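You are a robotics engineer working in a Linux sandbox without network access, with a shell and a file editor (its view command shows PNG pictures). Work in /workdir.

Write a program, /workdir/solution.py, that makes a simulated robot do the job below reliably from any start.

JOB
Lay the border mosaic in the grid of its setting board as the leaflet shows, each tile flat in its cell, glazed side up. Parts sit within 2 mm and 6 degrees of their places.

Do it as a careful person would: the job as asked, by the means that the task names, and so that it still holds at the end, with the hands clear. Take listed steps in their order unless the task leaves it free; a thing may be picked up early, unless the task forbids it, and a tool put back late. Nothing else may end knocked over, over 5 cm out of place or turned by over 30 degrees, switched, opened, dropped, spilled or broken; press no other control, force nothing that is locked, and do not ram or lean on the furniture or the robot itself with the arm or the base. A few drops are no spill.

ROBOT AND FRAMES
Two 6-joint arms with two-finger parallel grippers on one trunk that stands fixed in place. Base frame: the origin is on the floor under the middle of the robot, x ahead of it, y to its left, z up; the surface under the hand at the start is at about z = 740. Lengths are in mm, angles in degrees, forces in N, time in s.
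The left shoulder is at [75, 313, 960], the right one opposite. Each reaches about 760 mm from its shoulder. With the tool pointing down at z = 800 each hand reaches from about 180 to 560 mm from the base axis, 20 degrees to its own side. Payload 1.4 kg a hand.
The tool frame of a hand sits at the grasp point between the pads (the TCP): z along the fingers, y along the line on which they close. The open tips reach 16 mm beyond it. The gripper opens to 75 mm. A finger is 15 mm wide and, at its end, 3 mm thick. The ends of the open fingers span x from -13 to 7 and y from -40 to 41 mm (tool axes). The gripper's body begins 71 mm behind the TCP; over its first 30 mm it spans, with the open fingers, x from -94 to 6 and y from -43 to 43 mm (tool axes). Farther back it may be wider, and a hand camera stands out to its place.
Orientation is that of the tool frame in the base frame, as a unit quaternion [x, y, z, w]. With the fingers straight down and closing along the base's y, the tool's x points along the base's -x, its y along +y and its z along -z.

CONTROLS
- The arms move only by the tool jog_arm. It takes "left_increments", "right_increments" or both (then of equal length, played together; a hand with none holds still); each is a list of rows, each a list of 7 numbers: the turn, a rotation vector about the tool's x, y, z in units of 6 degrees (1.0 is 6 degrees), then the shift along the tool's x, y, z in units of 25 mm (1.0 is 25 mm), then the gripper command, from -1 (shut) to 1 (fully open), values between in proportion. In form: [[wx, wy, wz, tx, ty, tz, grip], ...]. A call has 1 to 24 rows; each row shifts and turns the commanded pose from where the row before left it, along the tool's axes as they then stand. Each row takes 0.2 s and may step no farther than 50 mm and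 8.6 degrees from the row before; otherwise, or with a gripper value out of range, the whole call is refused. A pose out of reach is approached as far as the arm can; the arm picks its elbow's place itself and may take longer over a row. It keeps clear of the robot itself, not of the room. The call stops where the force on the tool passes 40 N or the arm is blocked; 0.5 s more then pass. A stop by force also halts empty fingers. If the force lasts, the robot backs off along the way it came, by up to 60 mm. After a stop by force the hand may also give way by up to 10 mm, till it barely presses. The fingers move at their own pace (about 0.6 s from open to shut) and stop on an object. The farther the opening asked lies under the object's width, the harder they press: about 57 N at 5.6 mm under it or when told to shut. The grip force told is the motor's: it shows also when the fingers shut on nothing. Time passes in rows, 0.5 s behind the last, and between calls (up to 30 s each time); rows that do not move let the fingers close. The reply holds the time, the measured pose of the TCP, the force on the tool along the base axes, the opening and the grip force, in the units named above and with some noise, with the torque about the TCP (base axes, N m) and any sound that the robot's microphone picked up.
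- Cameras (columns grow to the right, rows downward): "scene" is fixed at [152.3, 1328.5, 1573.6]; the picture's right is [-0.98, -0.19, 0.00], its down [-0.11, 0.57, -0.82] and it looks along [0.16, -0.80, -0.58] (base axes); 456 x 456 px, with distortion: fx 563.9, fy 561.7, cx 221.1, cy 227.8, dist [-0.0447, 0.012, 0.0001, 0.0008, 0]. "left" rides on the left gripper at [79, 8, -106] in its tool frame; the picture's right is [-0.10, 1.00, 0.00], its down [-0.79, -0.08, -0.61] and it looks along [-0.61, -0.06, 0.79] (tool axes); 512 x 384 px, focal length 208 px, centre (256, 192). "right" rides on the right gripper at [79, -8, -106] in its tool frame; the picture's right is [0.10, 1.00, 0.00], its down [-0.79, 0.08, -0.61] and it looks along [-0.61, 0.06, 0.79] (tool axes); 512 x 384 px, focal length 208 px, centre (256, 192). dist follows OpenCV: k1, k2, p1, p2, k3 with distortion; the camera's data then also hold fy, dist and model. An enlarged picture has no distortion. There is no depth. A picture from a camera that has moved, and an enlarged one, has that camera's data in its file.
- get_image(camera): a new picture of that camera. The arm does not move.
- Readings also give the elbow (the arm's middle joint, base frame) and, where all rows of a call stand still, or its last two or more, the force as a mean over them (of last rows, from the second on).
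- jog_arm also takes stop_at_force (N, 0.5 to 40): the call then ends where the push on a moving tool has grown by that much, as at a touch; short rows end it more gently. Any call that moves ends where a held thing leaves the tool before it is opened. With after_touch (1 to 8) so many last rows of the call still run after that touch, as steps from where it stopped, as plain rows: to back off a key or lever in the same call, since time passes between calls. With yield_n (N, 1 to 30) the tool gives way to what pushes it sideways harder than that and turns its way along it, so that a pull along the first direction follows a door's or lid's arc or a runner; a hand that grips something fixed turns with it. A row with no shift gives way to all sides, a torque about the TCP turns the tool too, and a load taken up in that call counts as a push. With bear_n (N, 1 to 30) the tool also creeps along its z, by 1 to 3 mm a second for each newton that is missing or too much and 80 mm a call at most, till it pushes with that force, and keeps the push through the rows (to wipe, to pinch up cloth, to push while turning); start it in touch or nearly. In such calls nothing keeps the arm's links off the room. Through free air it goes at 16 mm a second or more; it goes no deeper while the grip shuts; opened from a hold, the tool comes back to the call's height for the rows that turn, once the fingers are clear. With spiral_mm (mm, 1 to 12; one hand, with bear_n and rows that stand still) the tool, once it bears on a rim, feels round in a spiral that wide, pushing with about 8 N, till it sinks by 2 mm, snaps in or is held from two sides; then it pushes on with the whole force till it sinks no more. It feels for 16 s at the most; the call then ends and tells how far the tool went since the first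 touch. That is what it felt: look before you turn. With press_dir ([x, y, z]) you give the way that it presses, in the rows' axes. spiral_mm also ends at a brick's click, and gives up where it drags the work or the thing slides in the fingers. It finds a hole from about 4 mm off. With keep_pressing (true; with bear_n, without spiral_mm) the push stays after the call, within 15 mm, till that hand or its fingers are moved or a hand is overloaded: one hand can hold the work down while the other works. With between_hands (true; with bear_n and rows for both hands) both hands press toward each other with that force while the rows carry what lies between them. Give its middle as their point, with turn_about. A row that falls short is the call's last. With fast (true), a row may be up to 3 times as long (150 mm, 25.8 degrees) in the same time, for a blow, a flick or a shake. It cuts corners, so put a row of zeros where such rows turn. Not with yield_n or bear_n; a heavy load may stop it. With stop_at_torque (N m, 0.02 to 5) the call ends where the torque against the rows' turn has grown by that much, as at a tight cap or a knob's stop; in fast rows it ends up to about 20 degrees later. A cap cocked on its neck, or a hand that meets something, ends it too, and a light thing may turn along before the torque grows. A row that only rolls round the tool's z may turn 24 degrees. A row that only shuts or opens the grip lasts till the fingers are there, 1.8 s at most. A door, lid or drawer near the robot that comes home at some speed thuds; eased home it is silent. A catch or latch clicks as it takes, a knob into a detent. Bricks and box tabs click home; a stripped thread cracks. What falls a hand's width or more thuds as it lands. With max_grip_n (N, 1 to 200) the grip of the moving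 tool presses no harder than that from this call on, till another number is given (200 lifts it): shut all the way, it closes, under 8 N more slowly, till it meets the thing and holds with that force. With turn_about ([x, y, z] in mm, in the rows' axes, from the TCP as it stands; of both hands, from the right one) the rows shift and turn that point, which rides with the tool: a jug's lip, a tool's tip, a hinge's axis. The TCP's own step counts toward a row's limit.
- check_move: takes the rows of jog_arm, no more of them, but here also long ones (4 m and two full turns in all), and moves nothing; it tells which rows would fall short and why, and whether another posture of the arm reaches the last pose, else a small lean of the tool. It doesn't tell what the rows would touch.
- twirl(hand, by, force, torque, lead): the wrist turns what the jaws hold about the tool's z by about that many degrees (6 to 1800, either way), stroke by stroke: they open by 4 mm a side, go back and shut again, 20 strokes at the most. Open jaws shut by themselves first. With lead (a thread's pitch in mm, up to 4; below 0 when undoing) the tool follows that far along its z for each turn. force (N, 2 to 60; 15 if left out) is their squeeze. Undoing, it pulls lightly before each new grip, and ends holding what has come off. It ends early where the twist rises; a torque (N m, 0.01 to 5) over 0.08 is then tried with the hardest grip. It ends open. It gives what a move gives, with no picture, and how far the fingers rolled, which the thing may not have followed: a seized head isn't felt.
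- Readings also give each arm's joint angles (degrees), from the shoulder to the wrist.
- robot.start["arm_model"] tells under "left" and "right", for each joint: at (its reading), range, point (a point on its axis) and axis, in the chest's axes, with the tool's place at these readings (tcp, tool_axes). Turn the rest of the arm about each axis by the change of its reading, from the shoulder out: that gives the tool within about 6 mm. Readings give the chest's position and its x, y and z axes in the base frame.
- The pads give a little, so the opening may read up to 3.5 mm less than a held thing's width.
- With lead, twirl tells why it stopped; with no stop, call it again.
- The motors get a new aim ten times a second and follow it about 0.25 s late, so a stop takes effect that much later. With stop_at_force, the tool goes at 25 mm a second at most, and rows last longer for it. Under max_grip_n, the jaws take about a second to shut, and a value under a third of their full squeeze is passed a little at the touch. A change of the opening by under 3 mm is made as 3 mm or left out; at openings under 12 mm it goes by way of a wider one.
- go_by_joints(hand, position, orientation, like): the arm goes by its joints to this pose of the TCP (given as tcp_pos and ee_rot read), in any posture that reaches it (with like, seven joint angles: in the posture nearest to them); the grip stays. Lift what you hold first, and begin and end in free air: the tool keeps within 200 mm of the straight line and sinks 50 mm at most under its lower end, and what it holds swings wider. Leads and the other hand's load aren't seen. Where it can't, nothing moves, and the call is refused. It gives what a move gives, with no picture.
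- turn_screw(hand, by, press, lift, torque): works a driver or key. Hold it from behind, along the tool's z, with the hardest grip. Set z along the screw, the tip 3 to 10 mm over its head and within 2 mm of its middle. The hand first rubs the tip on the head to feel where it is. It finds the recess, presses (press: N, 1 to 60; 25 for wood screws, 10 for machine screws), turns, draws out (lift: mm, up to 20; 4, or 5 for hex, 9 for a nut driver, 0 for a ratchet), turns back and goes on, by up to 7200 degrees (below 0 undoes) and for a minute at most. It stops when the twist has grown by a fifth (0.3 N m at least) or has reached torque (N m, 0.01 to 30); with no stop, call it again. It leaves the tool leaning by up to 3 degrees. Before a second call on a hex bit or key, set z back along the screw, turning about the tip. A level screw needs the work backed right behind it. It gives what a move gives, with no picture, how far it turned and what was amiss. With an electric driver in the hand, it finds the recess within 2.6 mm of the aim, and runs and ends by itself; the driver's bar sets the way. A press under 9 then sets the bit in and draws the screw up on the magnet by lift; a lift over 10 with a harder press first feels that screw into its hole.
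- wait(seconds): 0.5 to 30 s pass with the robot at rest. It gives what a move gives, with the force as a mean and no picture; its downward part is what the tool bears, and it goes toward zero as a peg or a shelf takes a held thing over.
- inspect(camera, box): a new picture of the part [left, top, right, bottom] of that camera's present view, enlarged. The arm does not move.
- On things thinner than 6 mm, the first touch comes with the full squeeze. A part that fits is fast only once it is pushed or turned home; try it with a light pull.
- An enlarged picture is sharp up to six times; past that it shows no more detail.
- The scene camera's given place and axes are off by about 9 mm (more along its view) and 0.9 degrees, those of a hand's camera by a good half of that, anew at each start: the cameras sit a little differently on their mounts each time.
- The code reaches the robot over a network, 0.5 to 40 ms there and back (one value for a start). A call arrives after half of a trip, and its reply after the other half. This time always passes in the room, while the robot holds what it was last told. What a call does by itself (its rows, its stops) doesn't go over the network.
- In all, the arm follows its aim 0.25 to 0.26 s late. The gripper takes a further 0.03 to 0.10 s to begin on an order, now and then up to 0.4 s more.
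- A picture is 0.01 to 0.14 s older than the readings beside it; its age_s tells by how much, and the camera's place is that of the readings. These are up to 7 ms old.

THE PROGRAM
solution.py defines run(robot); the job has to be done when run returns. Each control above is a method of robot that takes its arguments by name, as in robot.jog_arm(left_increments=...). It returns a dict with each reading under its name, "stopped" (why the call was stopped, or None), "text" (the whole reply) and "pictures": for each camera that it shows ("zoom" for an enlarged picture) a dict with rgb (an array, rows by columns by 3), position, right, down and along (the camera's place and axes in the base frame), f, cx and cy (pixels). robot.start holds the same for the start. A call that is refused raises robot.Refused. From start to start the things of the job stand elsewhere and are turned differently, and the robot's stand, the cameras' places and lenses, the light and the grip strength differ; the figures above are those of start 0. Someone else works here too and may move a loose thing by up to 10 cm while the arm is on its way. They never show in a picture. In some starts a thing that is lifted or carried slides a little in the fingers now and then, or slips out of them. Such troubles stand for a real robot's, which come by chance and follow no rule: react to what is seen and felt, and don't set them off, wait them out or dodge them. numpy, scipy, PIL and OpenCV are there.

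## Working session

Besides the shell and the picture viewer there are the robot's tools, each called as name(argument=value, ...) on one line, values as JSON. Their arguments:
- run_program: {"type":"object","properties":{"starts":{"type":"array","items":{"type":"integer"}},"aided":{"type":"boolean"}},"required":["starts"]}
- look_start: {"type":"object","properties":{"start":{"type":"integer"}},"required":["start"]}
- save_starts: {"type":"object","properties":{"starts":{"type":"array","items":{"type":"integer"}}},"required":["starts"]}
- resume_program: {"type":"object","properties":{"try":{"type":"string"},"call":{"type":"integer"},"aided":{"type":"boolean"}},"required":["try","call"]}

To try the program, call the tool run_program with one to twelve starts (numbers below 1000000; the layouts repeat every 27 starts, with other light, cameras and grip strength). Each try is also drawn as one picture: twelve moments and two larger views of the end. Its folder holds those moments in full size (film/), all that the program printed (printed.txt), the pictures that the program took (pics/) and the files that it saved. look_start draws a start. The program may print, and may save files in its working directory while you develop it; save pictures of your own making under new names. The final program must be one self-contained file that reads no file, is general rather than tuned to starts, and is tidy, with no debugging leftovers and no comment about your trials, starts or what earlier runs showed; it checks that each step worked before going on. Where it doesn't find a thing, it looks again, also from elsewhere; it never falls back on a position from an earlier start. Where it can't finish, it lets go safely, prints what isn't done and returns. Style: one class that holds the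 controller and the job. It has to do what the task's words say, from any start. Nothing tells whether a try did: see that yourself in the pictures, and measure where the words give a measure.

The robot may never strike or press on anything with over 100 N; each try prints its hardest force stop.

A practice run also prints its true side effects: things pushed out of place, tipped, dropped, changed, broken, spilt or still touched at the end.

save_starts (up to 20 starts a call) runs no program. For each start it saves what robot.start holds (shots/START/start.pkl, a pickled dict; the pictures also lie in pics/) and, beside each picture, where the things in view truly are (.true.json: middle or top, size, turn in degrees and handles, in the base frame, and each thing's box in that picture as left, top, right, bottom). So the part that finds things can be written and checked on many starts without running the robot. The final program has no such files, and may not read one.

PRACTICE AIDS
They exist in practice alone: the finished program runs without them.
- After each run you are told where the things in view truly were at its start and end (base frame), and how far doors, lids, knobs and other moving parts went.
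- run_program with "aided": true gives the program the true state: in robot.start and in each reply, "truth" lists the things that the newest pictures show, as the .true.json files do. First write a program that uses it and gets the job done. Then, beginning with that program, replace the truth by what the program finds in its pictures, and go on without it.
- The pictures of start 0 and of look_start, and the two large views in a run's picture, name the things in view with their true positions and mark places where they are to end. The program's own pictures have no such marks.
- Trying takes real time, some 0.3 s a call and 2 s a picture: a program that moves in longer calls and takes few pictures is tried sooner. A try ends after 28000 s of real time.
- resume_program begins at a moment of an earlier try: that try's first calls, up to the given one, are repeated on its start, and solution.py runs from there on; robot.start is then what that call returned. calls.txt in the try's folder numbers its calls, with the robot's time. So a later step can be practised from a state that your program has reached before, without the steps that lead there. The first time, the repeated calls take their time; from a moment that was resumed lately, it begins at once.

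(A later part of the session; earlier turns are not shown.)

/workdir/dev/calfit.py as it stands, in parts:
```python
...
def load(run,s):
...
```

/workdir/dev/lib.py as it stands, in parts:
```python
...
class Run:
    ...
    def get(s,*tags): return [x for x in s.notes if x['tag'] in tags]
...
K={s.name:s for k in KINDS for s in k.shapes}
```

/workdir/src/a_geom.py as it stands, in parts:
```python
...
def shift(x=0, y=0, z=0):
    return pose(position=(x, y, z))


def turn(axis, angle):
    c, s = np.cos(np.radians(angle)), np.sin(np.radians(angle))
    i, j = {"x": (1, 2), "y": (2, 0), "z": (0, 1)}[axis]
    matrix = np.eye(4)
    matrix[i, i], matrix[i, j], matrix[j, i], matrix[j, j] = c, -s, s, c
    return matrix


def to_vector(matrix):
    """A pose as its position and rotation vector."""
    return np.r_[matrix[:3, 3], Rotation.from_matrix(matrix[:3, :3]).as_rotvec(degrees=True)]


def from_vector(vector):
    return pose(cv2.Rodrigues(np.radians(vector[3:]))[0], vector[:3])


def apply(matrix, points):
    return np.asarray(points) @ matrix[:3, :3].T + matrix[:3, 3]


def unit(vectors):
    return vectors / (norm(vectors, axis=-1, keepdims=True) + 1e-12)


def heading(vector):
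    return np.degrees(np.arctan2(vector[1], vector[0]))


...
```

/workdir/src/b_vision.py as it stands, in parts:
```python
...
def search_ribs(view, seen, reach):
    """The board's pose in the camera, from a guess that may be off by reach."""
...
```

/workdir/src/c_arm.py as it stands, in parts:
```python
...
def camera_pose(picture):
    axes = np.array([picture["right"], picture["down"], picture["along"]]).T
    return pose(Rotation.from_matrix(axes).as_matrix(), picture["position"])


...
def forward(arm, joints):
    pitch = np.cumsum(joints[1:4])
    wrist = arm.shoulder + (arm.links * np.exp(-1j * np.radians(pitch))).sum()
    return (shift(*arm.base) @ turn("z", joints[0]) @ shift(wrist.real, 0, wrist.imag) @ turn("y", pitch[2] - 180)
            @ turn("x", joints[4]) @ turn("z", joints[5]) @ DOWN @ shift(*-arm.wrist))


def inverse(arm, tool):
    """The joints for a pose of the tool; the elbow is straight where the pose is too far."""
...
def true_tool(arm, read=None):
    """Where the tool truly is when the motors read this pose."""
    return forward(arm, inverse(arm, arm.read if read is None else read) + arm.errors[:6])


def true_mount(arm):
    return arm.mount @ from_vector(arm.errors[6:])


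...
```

View /workdir/pics/z.png

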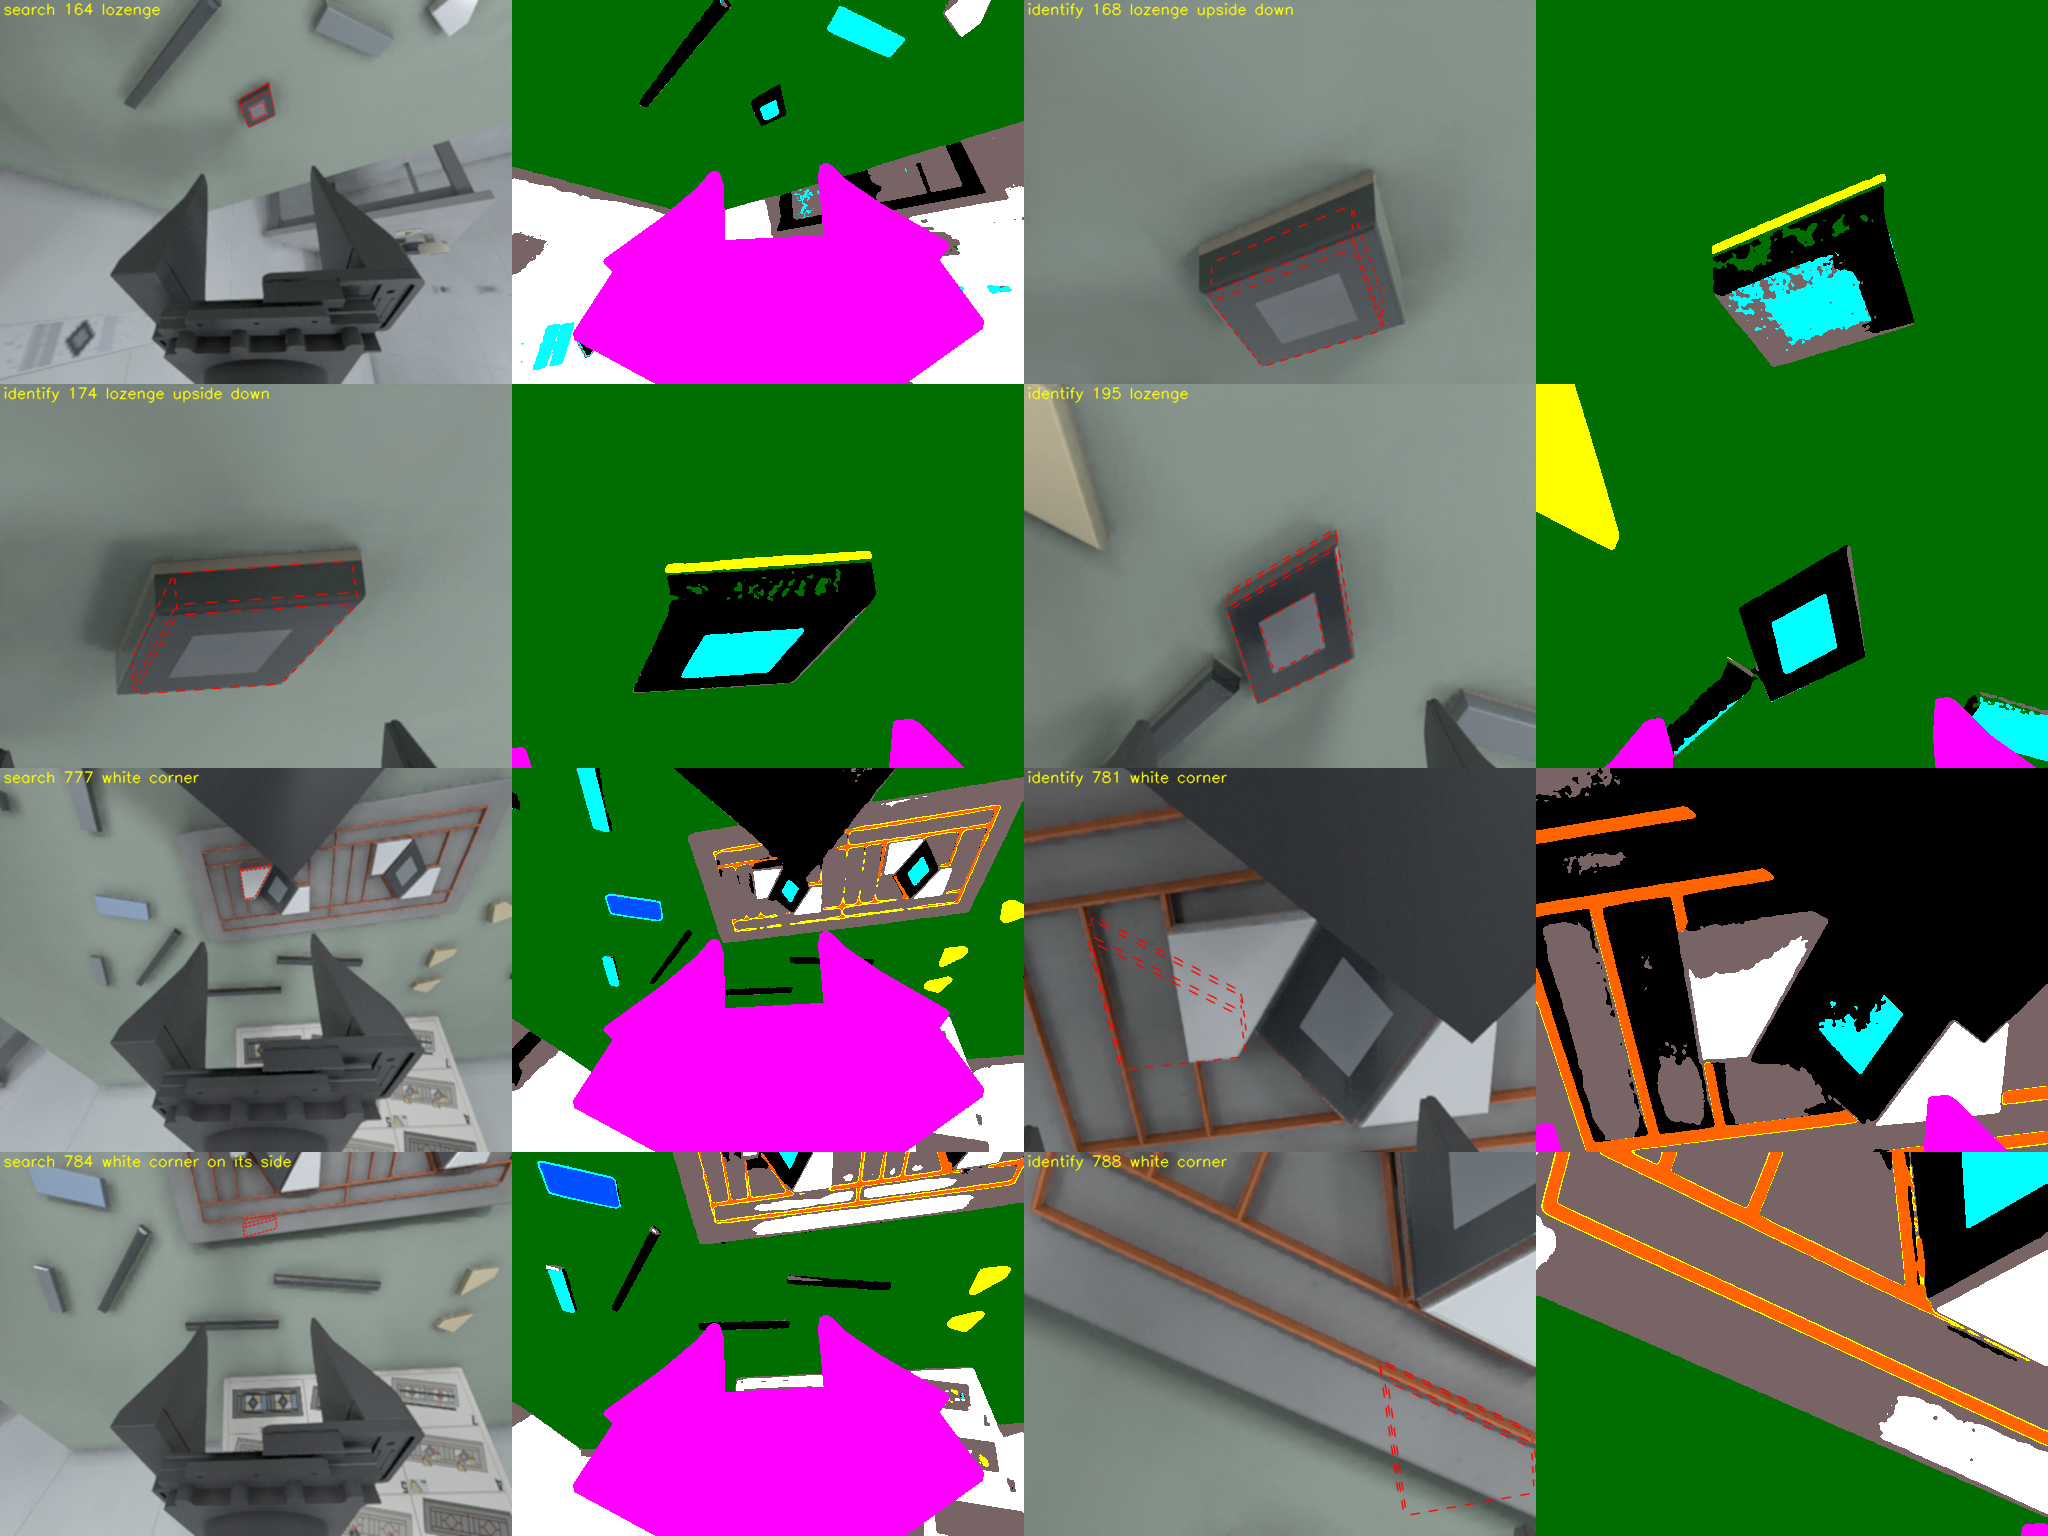

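```bash
cd /workdir && for r in runs/01[6-9]* runs/02*; do python3 - $r <<'E'
import pickle,sys,collections
d=pickle.load(open(sys.argv[1]+'/notes.pkl','rb'))
print(sys.argv[1],dict(collections.Counter(x['tag'] for x in d['notes'])), d['start']['chest axes'], d['start']['chest position'])
E
done; ls shots; cat runs/017_start6/printed.txt | head -30
```

```text
runs/016_start1 {'call': 92, 'observe': 10, 'map': 1} [[1.0, 0.0, 0.0], [0.0, 1.0, 0.0], [0.0, 0.0, 1.0]] [0.0, 0.1, 959.9]
runs/016_start10 {'call': 59} [[1.0, -0.0002, 0.0], [0.0002, 1.0, 0.0], [0.0, 0.0, 1.0]] [-0.0, -0.1, 960.0]
runs/016_start12 {'call': 83, 'observe': 10, 'map': 1} [[1.0, 0.0, 0.0], [0.0, 1.0, 0.0], [0.0, 0.0, 1.0]] [-0.1, 0.0, 960.1]
runs/016_start2 {'call': 119, 'observe': 10, 'map': 1} [[1.0, 0.0, 0.0], [0.0, 1.0, 0.0], [0.0, 0.0, 1.0]] [0.0, -0.1, 960.1]
runs/016_start3 {'call': 101, 'observe': 10, 'map': 1} [[1.0, 0.0, 0.0], [0.0, 1.0, 0.0], [0.0, 0.0, 1.0]] [0.2, 0.1, 959.9]
runs/016_start5 {'call': 116, 'observe': 10, 'map': 1} [[1.0, 0.0, 0.0], [0.0, 1.0, 0.0], [0.0, 0.0, 1.0]] [-0.1, 0.1, 960.0]
runs/017_start10 {'call': 118, 'observe': 10, 'map': 1} [[1.0, -0.0002, 0.0], [0.0002, 1.0, 0.0], [0.0, 0.0, 1.0]] [-0.0, -0.1, 960.0]
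runs/017_start11 {'call': 85, 'observe': 10, 'map': 1} [[1.0, 0.0, 0.0], [0.0, 1.0, 0.0], [0.0, 0.0, 1.0]] [0.0, -0.1, 960.0]
runs/017_start13 {'call': 93, 'observe': 8, 'map': 1} [[1.0, 0.0, 0.0], [0.0, 1.0, 0.0], [0.0, 0.0, 1.0]] [0.1, -0.0, 960.1]
runs/017_start6 {'call': 98, 'observe': 9, 'map': 1} [[1.0, 0.0, 0.0], [0.0, 1.0, 0.0], [0.0, 0.0, 1.0]] [-0.1, 0.1, 960.0]
runs/017_start7 {'call': 89, 'observe': 11, 'map': 1} [[1.0, 0.0, 0.0], [0.0, 1.0, 0.0], [0.0, 0.0, 1.0]] [0.0, -0.1, 959.9]
runs/017_start8 {'call': 95, 'observe': 10, 'map': 1} [[1.0, 0.0, 0.0], [0.0, 1.0, 0.0], [0.0, 0.0, 1.0]] [-0.1, -0.1, 959.7]
runs/018_start10 {'call': 52} [[1.0, -0.0002, 0.0], [0.0002, 1.0, 0.0], [0.0, 0.0, 1.0]] [-0.0, -0.1, 960.0]
runs/019_start10 {'call': 817, 'observe': 36, 'map': 1, 'match': 28, 'locate': 1, 'load': 2, 'register': 4, 'examine': 1} [[1.0, -0.0002, 0.0], [0.0002, 1.0, 0.0], [0.0, 0.0, 1.0]] [-0.0, -0.1, 960.0]
runs/019_start4 {'call': 2330, 'observe': 49, 'map': 1, 'match': 34, 'locate': 30, 'load': 73, 'register': 223, 'examine': 38} [[1.0, 0.0, 0.0], [0.0, 1.0, 0.0], [0.0, 0.0, 1.0]] [-0.2, -0.1, 960.0]
runs/020_start0 {'call': 88, 'observe': 9, 'match': 3, 'locate': 1, 'after': 1} [[1.0, 0.0, 0.0], [0.0, 1.0, 0.0], [0.0, 0.0, 1.0]] [0.2, -0.1, 960.0]
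runs/020_start10 {'call': 153, 'observe': 10, 'match': 7, 'locate': 4, 'after': 4} [[1.0, -0.0002, 0.0], [0.0002, 1.0, 0.0], [0.0, 0.0, 1.0]] [-0.0, -0.1, 960.0]
runs/021_start0 {'call': 79, 'observe': 9, 'match': 1, 'locate': 1} [[1.0, 0.0, 0.0], [0.0, 1.0, 0.0], [0.0, 0.0, 1.0]] [0.2, -0.1, 960.0]
runs/021_start10 {'call': 1287, 'observe': 49, 'map': 1, 'match': 46, 'locate': 9, 'load': 16, 'register': 45, 'examine': 9, 'search': 51, 'identify': 51} [[1.0, -0.0002, 0.0], [0.0002, 1.0, 0.0], [0.0, 0.0, 1.0]] [-0.0, -0.1, 960.0]
0
1
10
11
12
13
2
3
4
5
6
7
8
9
board [361. 247. -90.] left views 13 n [2, 4, 4, 2, 4, 4] LL:4,4, FFDL:4,4,4,4, DFLL:6,6,6,6, LL:4,4, LFLF:4,4,4,4, LLDL:6,6,6,6,
calls 98 sim 92.7 real 104 cpu 10
```

```bash
cd /workdir && cat > dev/t27.py <<'E'
exec(open('dev/lib.py').read())
# gather board views and tile sightings from the whole pictures up to the map
for name in sys.argv[1:]:
    R=Run(name);obs=[];first=R.get('map')[0];calls={x['n']:x for x in R.get('call')}
    board=first['board'];E=dict(left=first['errors'][0],right=first['errors'][1]);O=[x for x in R.get('observe') if x['n']<=first['n']]
    for n in sorted(R.file):
        if n>first['n'] or calls[n]['name']!='get_image': continue
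        side=calls[n]['args']['camera'];arm=R.arms[side];arm.errors=E[side]
        c=json.load(open(R.file[n][:-4]+'.json'));rgb=np.array(Image.open(R.file[n]).convert('RGB')).astype(np.float32)
        v=Record(rgb=rgb,f=c['f'],centre=np.array([c['cx'],c['cy']]));read=camera_pose(c)@inv(arm.mount)
        f=search_ribs(v,inv(true_tool(arm,read)@true_mount(arm))@board,16)
        if f and f.matched>120 and f.share>.5: obs.append(dict(t='cal' if n<O[0]['n'] else 'sur',n=n,side=side,read=read,seen=f.pose,m=f.matched,share=f.share))
    S=[]
    for x in O:
        v=x['view']
        for k,p,sc,col in x['found']:
            top=apply(p,[0,0,K[k].height]);S.append(dict(n=x['n'],side=v['side'],read=v['read'],kind=k,ray=unit(apply(inv(v['eye']),top)),top=top,score=sc))
    pickle.dump((obs,S,board,E),open(f'/tmp/obs2_{name}.pkl','wb'));print(name,[(o['t'],o['side'][0],int(o['m'])) for o in obs],len(S))
E
(python3 dev/t27.py 016_start1 016_start2 016_start3 016_start5 016_start12 017_start11 & python3 dev/t27.py 017_start13 017_start6 017_start7 017_start8 019_start4 021_start10; wait) 2>&1 | cut -c1-420
```

```text
016_start1 [('cal', 'l', 633), ('cal', 'l', 683), ('cal', 'l', 571), ('cal', 'l', 699), ('cal', 'l', 563), ('cal', 'l', 453), ('cal', 'l', 608), ('cal', 'l', 404), ('cal', 'l', 540), ('cal', 'l', 536), ('cal', 'r', 590), ('cal', 'r', 563), ('cal', 'r', 501), ('cal', 'r', 481), ('sur', 'r', 502), ('sur', 'r', 349), ('sur', 'l', 552), ('sur', 'l', 202), ('sur', 'l', 259), ('sur', 'l', 648), ('sur', 'l', 265)] 55
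016_start2 [('cal', 'l', 682), ('cal', 'l', 672), ('cal', 'l', 616), ('cal', 'l', 684), ('cal', 'l', 575), ('cal', 'l', 467), ('cal', 'l', 637), ('cal', 'l', 433), ('cal', 'l', 574), ('cal', 'l', 583), ('cal', 'r', 625), ('cal', 'r', 526), ('cal', 'r', 501), ('cal', 'r', 497), ('sur', 'r', 588), ('sur', 'l', 535), ('sur', 'l', 703), ('sur', 'l', 339)] 58
016_start3 [('cal', 'l', 657), ('cal', 'l', 703), ('cal', 'l', 571), ('cal', 'l', 684), ('cal', 'l', 548), ('cal', 'l', 422), ('cal', 'l', 578), ('cal', 'l', 389), ('cal', 'l', 523), ('cal', 'l', 516), ('cal', 'r', 554), ('cal', 'r', 580), ('cal', 'r', 546), ('cal', 'r', 493), ('sur', 'r', 536), ('sur', 'r', 362), ('sur', 'l', 645), ('sur', 'l', 183), ('sur', 'l', 146), ('sur', 'l', 680), ('sur', 'l', 255)] 57
016_start5 [('cal', 'l', 706), ('cal', 'l', 707), ('cal', 'l', 624), ('cal', 'l', 645), ('cal', 'l', 532), ('cal', 'l', 423), ('cal', 'l', 635), ('cal', 'l', 410), ('cal', 'l', 555), ('cal', 'l', 590), ('cal', 'r', 492), ('cal', 'r', 421), ('cal', 'r', 524), ('cal', 'r', 564), ('cal', 'r', 436), ('cal', 'r', 527), ('sur', 'r', 534), ('sur', 'l', 407), ('sur', 'l', 716), ('sur', 'l', 413)] 56
016_start12 [('cal', 'l', 546), ('cal', 'l', 644), ('cal', 'l', 592), ('cal', 'l', 670), ('cal', 'l', 560), ('cal', 'l', 468), ('cal', 'l', 677), ('cal', 'l', 408), ('cal', 'l', 580), ('cal', 'l', 616), ('cal', 'r', 543), ('cal', 'r', 507), ('cal', 'r', 415), ('cal', 'r', 539), ('cal', 'r', 440), ('sur', 'r', 468), ('sur', 'r', 380), ('sur', 'l', 505), ('sur', 'l', 304), ('sur', 'l', 610), ('sur', 'l', 557), ('sur', 
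017_start11 [('cal', 'l', 624), ('cal', 'l', 686), ('cal', 'l', 585), ('cal', 'l', 696), ('cal', 'l', 553), ('cal', 'l', 448), ('cal', 'l', 605), ('cal', 'l', 401), ('cal', 'l', 526), ('cal', 'l', 534), ('cal', 'r', 553), ('cal', 'r', 548), ('cal', 'r', 511), ('cal', 'r', 503), ('sur', 'r', 481), ('sur', 'r', 321), ('sur', 'l', 558), ('sur', 'l', 183), ('sur', 'l', 196), ('sur', 'l', 630), ('sur', 'l', 282)] 58
017_start13 [('cal', 'l', 656), ('cal', 'l', 693), ('cal', 'l', 592), ('cal', 'l', 670), ('cal', 'l', 547), ('cal', 'l', 436), ('cal', 'l', 622), ('cal', 'l', 406), ('cal', 'l', 555), ('cal', 'l', 573), ('cal', 'r', 528), ('cal', 'r', 437), ('cal', 'r', 392), ('cal', 'r', 475), ('cal', 'r', 401), ('cal', 'r', 529), ('sur', 'r', 394), ('sur', 'r', 204), ('sur', 'l', 579), ('sur', 'l', 198), ('sur', 'l', 631)] 50
017_start6 [('cal', 'l', 702), ('cal', 'l', 697), ('cal', 'l', 626), ('cal', 'l', 646), ('cal', 'l', 553), ('cal', 'l', 454), ('cal', 'l', 672), ('cal', 'l', 435), ('cal', 'l', 579), ('cal', 'l', 608), ('cal', 'r', 461), ('cal', 'r', 447), ('cal', 'r', 407), ('cal', 'r', 489), ('cal', 'r', 592), ('sur', 'r', 489), ('sur', 'l', 475), ('sur', 'l', 697), ('sur', 'l', 449)] 59
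017_start7 [('cal', 'l', 701), ('cal', 'l', 694), ('cal', 'l', 601), ('cal', 'l', 682), ('cal', 'l', 551), ('cal', 'l', 456), ('cal', 'l', 628), ('cal', 'l', 404), ('cal', 'l', 547), ('cal', 'l', 560), ('cal', 'r', 659), ('cal', 'r', 589), ('cal', 'r', 486), ('cal', 'r', 479), ('sur', 'r', 643), ('sur', 'r', 135), ('sur', 'l', 535), ('sur', 'l', 684), ('sur', 'l', 332)] 65
017_start8 [('cal', 'l', 653), ('cal', 'l', 680), ('cal', 'l', 621), ('cal', 'l', 647), ('cal', 'l', 536), ('cal', 'l', 440), ('cal', 'l', 649), ('cal', 'l', 425), ('cal', 'l', 564), ('cal', 'l', 599), ('cal', 'r', 520), ('cal', 'r', 482), ('cal', 'r', 502), ('cal', 'r', 543), ('sur', 'r', 457), ('sur', 'r', 188), ('sur', 'l', 489), ('sur', 'l', 144), ('sur', 'l', 639), ('sur', 'l', 481)] 59
019_start4 [('cal', 'l', 659), ('cal', 'l', 691), ('cal', 'l', 537), ('cal', 'l', 706), ('cal', 'l', 621), ('cal', 'l', 508), ('cal', 'l', 617), ('cal', 'l', 419), ('cal', 'l', 545), ('cal', 'l', 545), ('cal', 'r', 553), ('cal', 'r', 517), ('cal', 'r', 597), ('cal', 'r', 441), ('cal', 'r', 602), ('cal', 'r', 597), ('sur', 'r', 383), ('sur', 'r', 611), ('sur', 'r', 398), ('sur', 'l', 573), ('sur', 'l', 231), ('sur', '
021_start10 [('cal', 'l', 144), ('cal', 'l', 545), ('cal', 'l', 545), ('cal', 'l', 530), ('cal', 'l', 603), ('cal', 'l', 529), ('cal', 'l', 509), ('cal', 'l', 406), ('cal', 'l', 615), ('cal', 'l', 345), ('cal', 'l', 502), ('cal', 'l', 636), ('sur', 'l', 248), ('sur', 'l', 477), ('sur', 'l', 266)] 55
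```

```bash
cd /workdir && cat > dev/t28.py <<'E'
exec(open('dev/lib.py').read())
def fit(name,use,tilt=1,prior=(0,0),sig=1.5,show=False):
    R=Run(name);obs,S,board,E=pickle.load(open(f'/tmp/obs2_{name}.pkl','rb'));sides=['left','right']
    for o in obs+S: o['q']=inverse(R.arms[o['side']],o['read'])
    groups=[]
    for s in S:
        if s['score']<.85: continue
        for g in groups:
            if g[0]['kind']==s['kind'] and norm(g[0]['top']-s['top'])<30: g.append(s);break
        else: groups.append([s])
    groups=[g for g in groups if len(g)>1]
    def res(x,allo=False):
        B=shift(*x[:3])@turn('z',x[3]);P={k:x[4+14*i:18+14*i] for i,k in enumerate(sides)};out=dict(cal=[],sur=[],tile=[])
        W={k:shift(*R.arms[k].base)@from_vector(np.r_[0,0,0,P[k][12:]*tilt,0])@shift(*-R.arms[k].base) for k in sides};M={k:R.arms[k].mount@from_vector(P[k][6:12]) for k in sides}
        eye=lambda o:W[o['side']]@forward(R.arms[o['side']],o['q']+P[o['side']][:6])@M[o['side']]
        for o in obs:
            if allo or o['t'] in use:
                out[o['t']].append(to_vector(inv(eye(o))@B@inv(o['seen']))/[1,1,.6,.2,.2,.2]/(1 if o['m']>300 else 3))
        if allo or 'tile' in use:
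            C={}
            for g in groups:
                p=[]
                for s in g:
                    if s['n'] not in C: C[s['n']]=eye(s)
                    e=C[s['n']];r=e[:3,:3]@s['ray'];p.append(e[:2,3]+r[:2]*(x[2]-22+K[s['kind']].height-e[2,3])/r[2])
                out['tile']+=list((p-np.mean(p,0))/2)
        if allo: return out
        return np.concatenate(out['cal']+out['sur']+out['tile']+[[(x[2]-762)/3]]+[(P[k]-np.r_[np.zeros(12),prior])/[1,2,2,3,3,3,4,4,4,.4,.4,.4,sig,sig] for k in sides])
    x=least_squares(res,np.r_[board[:3,3],heading(board[:,0]),E['left'],0,0,E['right'],0,0],max_nfev=6).x
    r=res(x,True);rms=lambda a:np.sqrt((np.array(a)**2).mean())
    print(name,'+'.join(use).ljust(12),tilt,'L',x[16:18],'R',x[30:32],'z %.1f'%x[2],'rms',np.array([rms(r[k]) for k in r]),x[4:10],x[18:24],flush=True)
for n in sys.argv[1:]:
    fit(n,('cal',),0);fit(n,('cal',));fit(n,('cal','sur'));fit(n,('cal','sur','tile'))
E
(python3 dev/t28.py 016_start1 016_start2 016_start3 016_start5 016_start12 017_start11 >/tmp/a & python3 dev/t28.py 017_start13 017_start6 017_start7 017_start8 019_start4 021_start10 >/tmp/b; wait); cat /tmp/a /tmp/b
```

```text
016_start1 cal          0 L [-0.  0.] R [0. 0.] z 763.1 rms [0.69 1.18 2.62] [ 1.58 -0.35  0.72 -2.08 -1.52 -2.26] [ 0.14  0.93 -0.53 -2.63  0.56  0.69]
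016_start1 cal          1 L [-0.2  -1.27] R [-0.27 -0.83] z 763.6 rms [0.61 0.89 1.42] [ 1.56  0.86  0.74 -2.01 -1.8  -2.18] [ 0.    0.92 -0.21 -2.62  1.41  0.72]
016_start1 cal+sur      1 L [-0.24 -1.3 ] R [ 0.05 -1.03] z 763.9 rms [0.63 0.44 1.28] [ 1.59  0.76  0.93 -2.04 -1.79 -2.37] [ 0.11  1.59 -0.52 -2.52  1.3   0.49]
016_start1 cal+sur+tile 1 L [-0.05 -1.79] R [ 0.07 -1.27] z 765.0 rms [0.7  0.61 0.68] [ 1.66  1.2   0.93 -2.01 -2.17 -2.38] [ 0.14  1.8  -0.76 -2.39  1.39  0.43]
016_start2 cal          0 L [-0. -0.] R [0. 0.] z 765.1 rms [0.61 1.7  2.51] [ 1.8  -0.15  0.46  3.2   1.42  4.23] [ 0.64  0.47  0.36 -0.4   1.7   0.75]
016_start2 cal          1 L [-0.16 -0.67] R [ 0.39 -0.94] z 765.4 rms [0.57 1.35 1.95] [1.68 0.51 0.48 3.25 1.36 4.27] [ 0.55  1.07  0.6  -0.41  2.34  0.66]
016_start2 cal+sur      1 L [-0.08 -0.83] R [ 1.28 -1.44] z 765.5 rms [0.62 0.91 1.85] [1.62 0.53 0.59 3.24 1.24 4.24] [0.44 2.19 0.19 0.04 2.33 0.66]
016_start2 cal+sur+tile 1 L [ 0.06 -1.06] R [-0.66 -0.88] z 769.6 rms [0.85 1.22 0.7 ] [1.39 0.5  0.57 3.55 1.06 4.24] [ 0.47 -0.28  0.45  0.38  2.5   0.12]
016_start3 cal          0 L [-0.  0.] R [0. 0.] z 763.8 rms [0.62 1.27 2.29] [ 0.2   0.22 -0.    1.32 -0.55  0.07] [ 1.09  0.59 -0.22  1.85 -4.39 -1.04]
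016_start3 cal          1 L [ 0.16 -1.01] R [-0.44 -0.85] z 764.1 rms [0.53 0.68 1.03] [ 0.2   1.01  0.07  1.35 -1.11  0.22] [ 0.87  0.29  0.35  1.75 -3.41 -0.87]
016_start3 cal+sur      1 L [ 0.09 -1.11] R [-0.06 -1.18] z 764.2 rms [0.53 0.42 0.86] [ 0.11  0.98  0.26  1.3  -1.09  0.2 ] [ 0.95  0.79  0.43  1.68 -3.32 -1.07]
016_start3 cal+sur+tile 1 L [ 0.02 -1.49] R [ 0.17 -1.38] z 764.9 rms [0.56 0.5  0.62] [ 0.16  1.33  0.31  1.32 -1.19  0.23] [ 1.12  1.37 -0.01  1.88 -3.5  -1.1 ]
016_start5 cal          0 L [ 0. -0.] R [0. 0.] z 763.7 rms [0.77 1.4  2.09] [ 2.07 -0.15  0.63  4.44 -1.05 -0.74] [ 1.4  -0.11  0.8   1.38 -1.07 -1.1 ]
016_start5 cal          1 L [-0.59 -0.53] R [ 1.37 -1.57] z 763.9 rms [0.65 0.92 1.72] [ 1.74  0.41  0.69  4.49 -0.54 -0.69] [ 1.34  1.97  0.7   1.42 -0.29 -1.39]
016_start5 cal+sur      1 L [-0.49 -0.52] R [ 1.09 -1.47] z 764.3 rms [0.67 0.7  1.54] [ 1.8   0.22  0.73  4.62 -0.63 -0.55] [ 1.3   1.81  0.44  1.58 -0.26 -1.18]
016_start5 cal+sur+tile 1 L [-0.31 -0.76] R [ 0.04 -1.24] z 767.0 rms [0.81 0.87 0.64] [ 1.87  0.43  0.57  4.87 -0.85 -0.68] [ 1.33  1.16 -0.24  1.9   0.   -1.4 ]
016_start12 cal          0 L [-0.  0.] R [0. 0.] z 761.7 rms [0.47 1.07 1.79] [ 0.22 -0.09  0.24 -3.44  1.19 -1.11] [ 0.12  0.25  0.18 -3.62  0.2  -0.85]
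016_start12 cal          1 L [-0.27 -0.47] R [ 0.08 -0.53] z 761.9 rms [0.45 0.83 1.19] [ 0.16  0.45  0.23 -3.41  1.28 -1.12] [ 0.08  0.58  0.26 -3.62  0.56 -0.91]
016_start12 cal+sur      1 L [-0.19 -0.58] R [-0.   -0.57] z 762.8 rms [0.48 0.52 0.82] [ 0.02  0.41  0.35 -3.44  1.16 -1.15] [ 0.07  0.38  0.35 -3.54  0.63 -1.13]
016_start12 cal+sur+tile 1 L [-0.13 -0.78] R [-0.   -0.71] z 763.3 rms [0.54 0.54 0.49] [-0.08  0.54  0.39 -3.41  1.02 -1.1 ] [ 0.21  0.43  0.51 -3.69  0.62 -1.37]
017_start11 cal          0 L [0. 0.] R [0. 0.] z 763.9 rms [0.68 1.69 2.69] [ 2.3  -0.15  0.08  2.16 -1.09  2.64] [ 1.3  -0.51  1.04 -1.58 -1.19 -2.14]
017_start11 cal          1 L [-0.29 -0.44] R [ 0.5  -1.09] z 764.2 rms [0.66 1.5  1.92] [ 2.14  0.35  0.06  2.21 -0.99  2.64] [ 1.21  0.37  1.22 -1.58 -0.59 -2.28]
017_start11 cal+sur      1 L [-0.41 -0.49] R [ 0.38 -1.  ] z 765.1 rms [0.7  0.73 1.53] [ 2.34  0.23  0.24  2.24 -0.9   2.24] [ 1.34  1.12  0.09 -1.23 -0.74 -2.65]
017_start11 cal+sur+tile 1 L [-0.05 -0.83] R [ 0.43 -1.47] z 767.4 rms [0.8  0.82 0.7 ] [ 2.24  0.33  0.3   2.32 -1.36  2.38] [ 1.39  1.33  0.12 -1.08 -0.58 -2.78]
017_start13 cal          0 L [ 0. -0.] R [0. 0.] z 763.2 rms [0.6  0.75 1.63] [ 0.6   0.09 -0.13 -0.92 -0.45 -0.84] [ 0.27  1.15 -0.82 -1.82 -0.77  0.41]
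017_start13 cal          1 L [-0.2  -0.31] R [-0.18 -0.88] z 763.5 rms [0.54 0.7  0.92] [ 0.42  0.42 -0.13 -0.88 -0.34 -0.84] [ 0.1   1.3  -0.62 -1.77  0.1   0.26]
017_start13 cal+sur      1 L [-0.16 -0.72] R [-0.12 -0.73] z 763.6 rms [0.56 0.46 0.73] [ 0.57  0.7   0.   -0.92 -0.5  -0.94] [ 0.22  1.29 -0.66 -1.78 -0.07  0.19]
017_start13 cal+sur+tile 1 L [-0.24 -1.08] R [-0.14 -0.87] z 764.8 rms [0.57 0.48 0.58] [ 0.51  1.01 -0.01 -0.81 -0.53 -0.98] [ 0.29  1.16 -0.58 -1.63  0.03  0.03]
017_start6 cal          0 L [-0.  0.] R [0. 0.] z 765.2 rms [0.6  1.34 2.59] [-0.13 -0.2  -0.09 -0.8  -0.12  1.53] [-1.55  0.31  0.46  1.07  0.54 -2.87]
017_start6 cal          1 L [-0.06 -0.81] R [ 0.75 -0.88] z 765.6 rms [0.55 0.85 1.93] [-0.28  0.57 -0.08 -0.72 -0.22  1.61] [-1.59  1.33  0.54  1.15  0.97 -2.97]
017_start6 cal+sur      1 L [-0.02 -0.87] R [ 1.05 -1.03] z 765.4 rms [0.57 0.68 1.87] [-0.23  0.49  0.07 -0.76 -0.27  1.69] [-1.58  1.95  0.18  1.32  0.94 -2.86]
017_start6 cal+sur+tile 1 L [ 0.14 -1.17] R [-0.23 -1.16] z 768.4 rms [0.75 0.95 0.68] [-0.52  0.67  0.05 -0.54 -0.47  1.68] [-1.55  0.29  0.41  1.74  1.52 -3.34]
017_start7 cal          0 L [-0. -0.] R [0. 0.] z 763.9 rms [0.62 1.65 2.52] [ 1.23  0.37 -0.6   0.41 -0.28  0.79] [ 0.3   0.8   0.08 -2.02  0.44  1.64]
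017_start7 cal          1 L [-0.17 -1.1 ] R [ 0.06 -0.74] z 764.3 rms [0.56 1.07 1.52] [ 1.18  1.42 -0.56  0.49 -0.47  0.86] [ 0.24  0.99  0.35 -2.02  1.07  1.6 ]
017_start7 cal+sur      1 L [-0.03 -1.21] R [ 0.24 -1.04] z 764.5 rms [0.59 0.82 1.12] [ 1.25  1.18 -0.23  0.43 -0.63  0.87] [ 0.24  1.47 -0.01 -1.78  1.28  1.62]
017_start7 cal+sur+tile 1 L [-0.03 -1.52] R [-0.1  -1.23] z 767.4 rms [0.66 0.89 0.61] [ 1.2   1.23 -0.09  0.6  -0.69  0.86] [ 0.35  0.9  -0.   -1.5   1.4   1.36]
017_start8 cal          0 L [-0.  0.] R [0. 0.] z 763.4 rms [0.61 1.19 1.48] [-0.37 -0.23  0.38  0.42 -0.37 -1.04] [-0.12  0.6   0.06  1.95 -1.8   0.72]
017_start8 cal          1 L [-0.16 -0.95] R [-0.34 -0.87] z 763.8 rms [0.55 0.75 0.83] [-0.49  0.68  0.42  0.49 -0.37 -1.01] [-0.33  0.55  0.26  2.   -0.8   0.59]
017_start8 cal+sur      1 L [ 0.11 -1.  ] R [-0.31 -0.8 ] z 764.1 rms [0.58 0.47 0.8 ] [-0.32  0.66  0.41  0.5  -0.64 -1.07] [-0.31  0.63  0.13  2.04 -0.91  0.63]
017_start8 cal+sur+tile 1 L [ 0.07 -1.24] R [-0.02 -1.02] z 765.9 rms [0.59 0.56 0.61] [-0.26  0.91  0.31  0.63 -0.66 -1.12] [-0.26  1.34 -0.43  2.33 -0.91  0.66]
019_start4 cal          0 L [ 0. -0.] R [0. 0.] z 762.5 rms [0.76 1.83 2.46] [-0.66  0.32 -0.18  0.15 -0.32 -5.47] [ 0.92  1.56 -1.12  1.84 -4.85  2.4 ]
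019_start4 cal          1 L [ 0.04 -1.25] R [-0.25 -0.47] z 762.9 rms [0.65 1.39 1.27] [-0.6   1.23 -0.04  0.14 -1.04 -5.33] [ 0.93  1.35 -0.87  1.87 -4.3   2.45]
019_start4 cal+sur      1 L [ 0.08 -1.32] R [ 0.29 -1.15] z 764.2 rms [0.71 0.59 0.97] [-1.02  1.25 -0.24  0.32 -1.14 -5.1 ] [ 0.81  1.22  0.15  1.78 -4.05  2.34]
019_start4 cal+sur+tile 1 L [-0.25 -1.59] R [ 0.5  -1.38] z 764.5 rms [0.71 0.73 0.79] [-0.93  1.74 -0.35  0.37 -1.02 -5.24] [ 0.82  1.74 -0.22  1.93 -4.02  2.34]
021_start10 cal          0 L [0. 0.] R [0. 0.] z 766.1 rms [1.1  1.47 2.91] [-0.    0.63 -0.13  0.08 -3.56 -1.73] [0. 0. 0. 0. 0. 0.]
021_start10 cal          1 L [ 0.45 -1.93] R [0. 0.] z 765.3 rms [0.49 0.35 0.7 ] [-0.    1.91  0.12 -0.1  -1.93 -1.66] [0. 0. 0. 0. 0. 0.]
021_start10 cal+sur      1 L [ 0.44 -1.88] R [0. 0.] z 765.6 rms [0.49 0.28 0.69] [ 0.    1.83  0.11 -0.04 -1.98 -1.72] [0. 0. 0. 0. 0. 0.]
021_start10 cal+sur+tile 1 L [ 0.6  -2.04] R [0. 0.] z 767.6 rms [0.52 0.33 0.44] [ 0.    1.61  0.45  0.08 -1.91 -1.71] [0. 0. 0. 0. 0. 0.]
```

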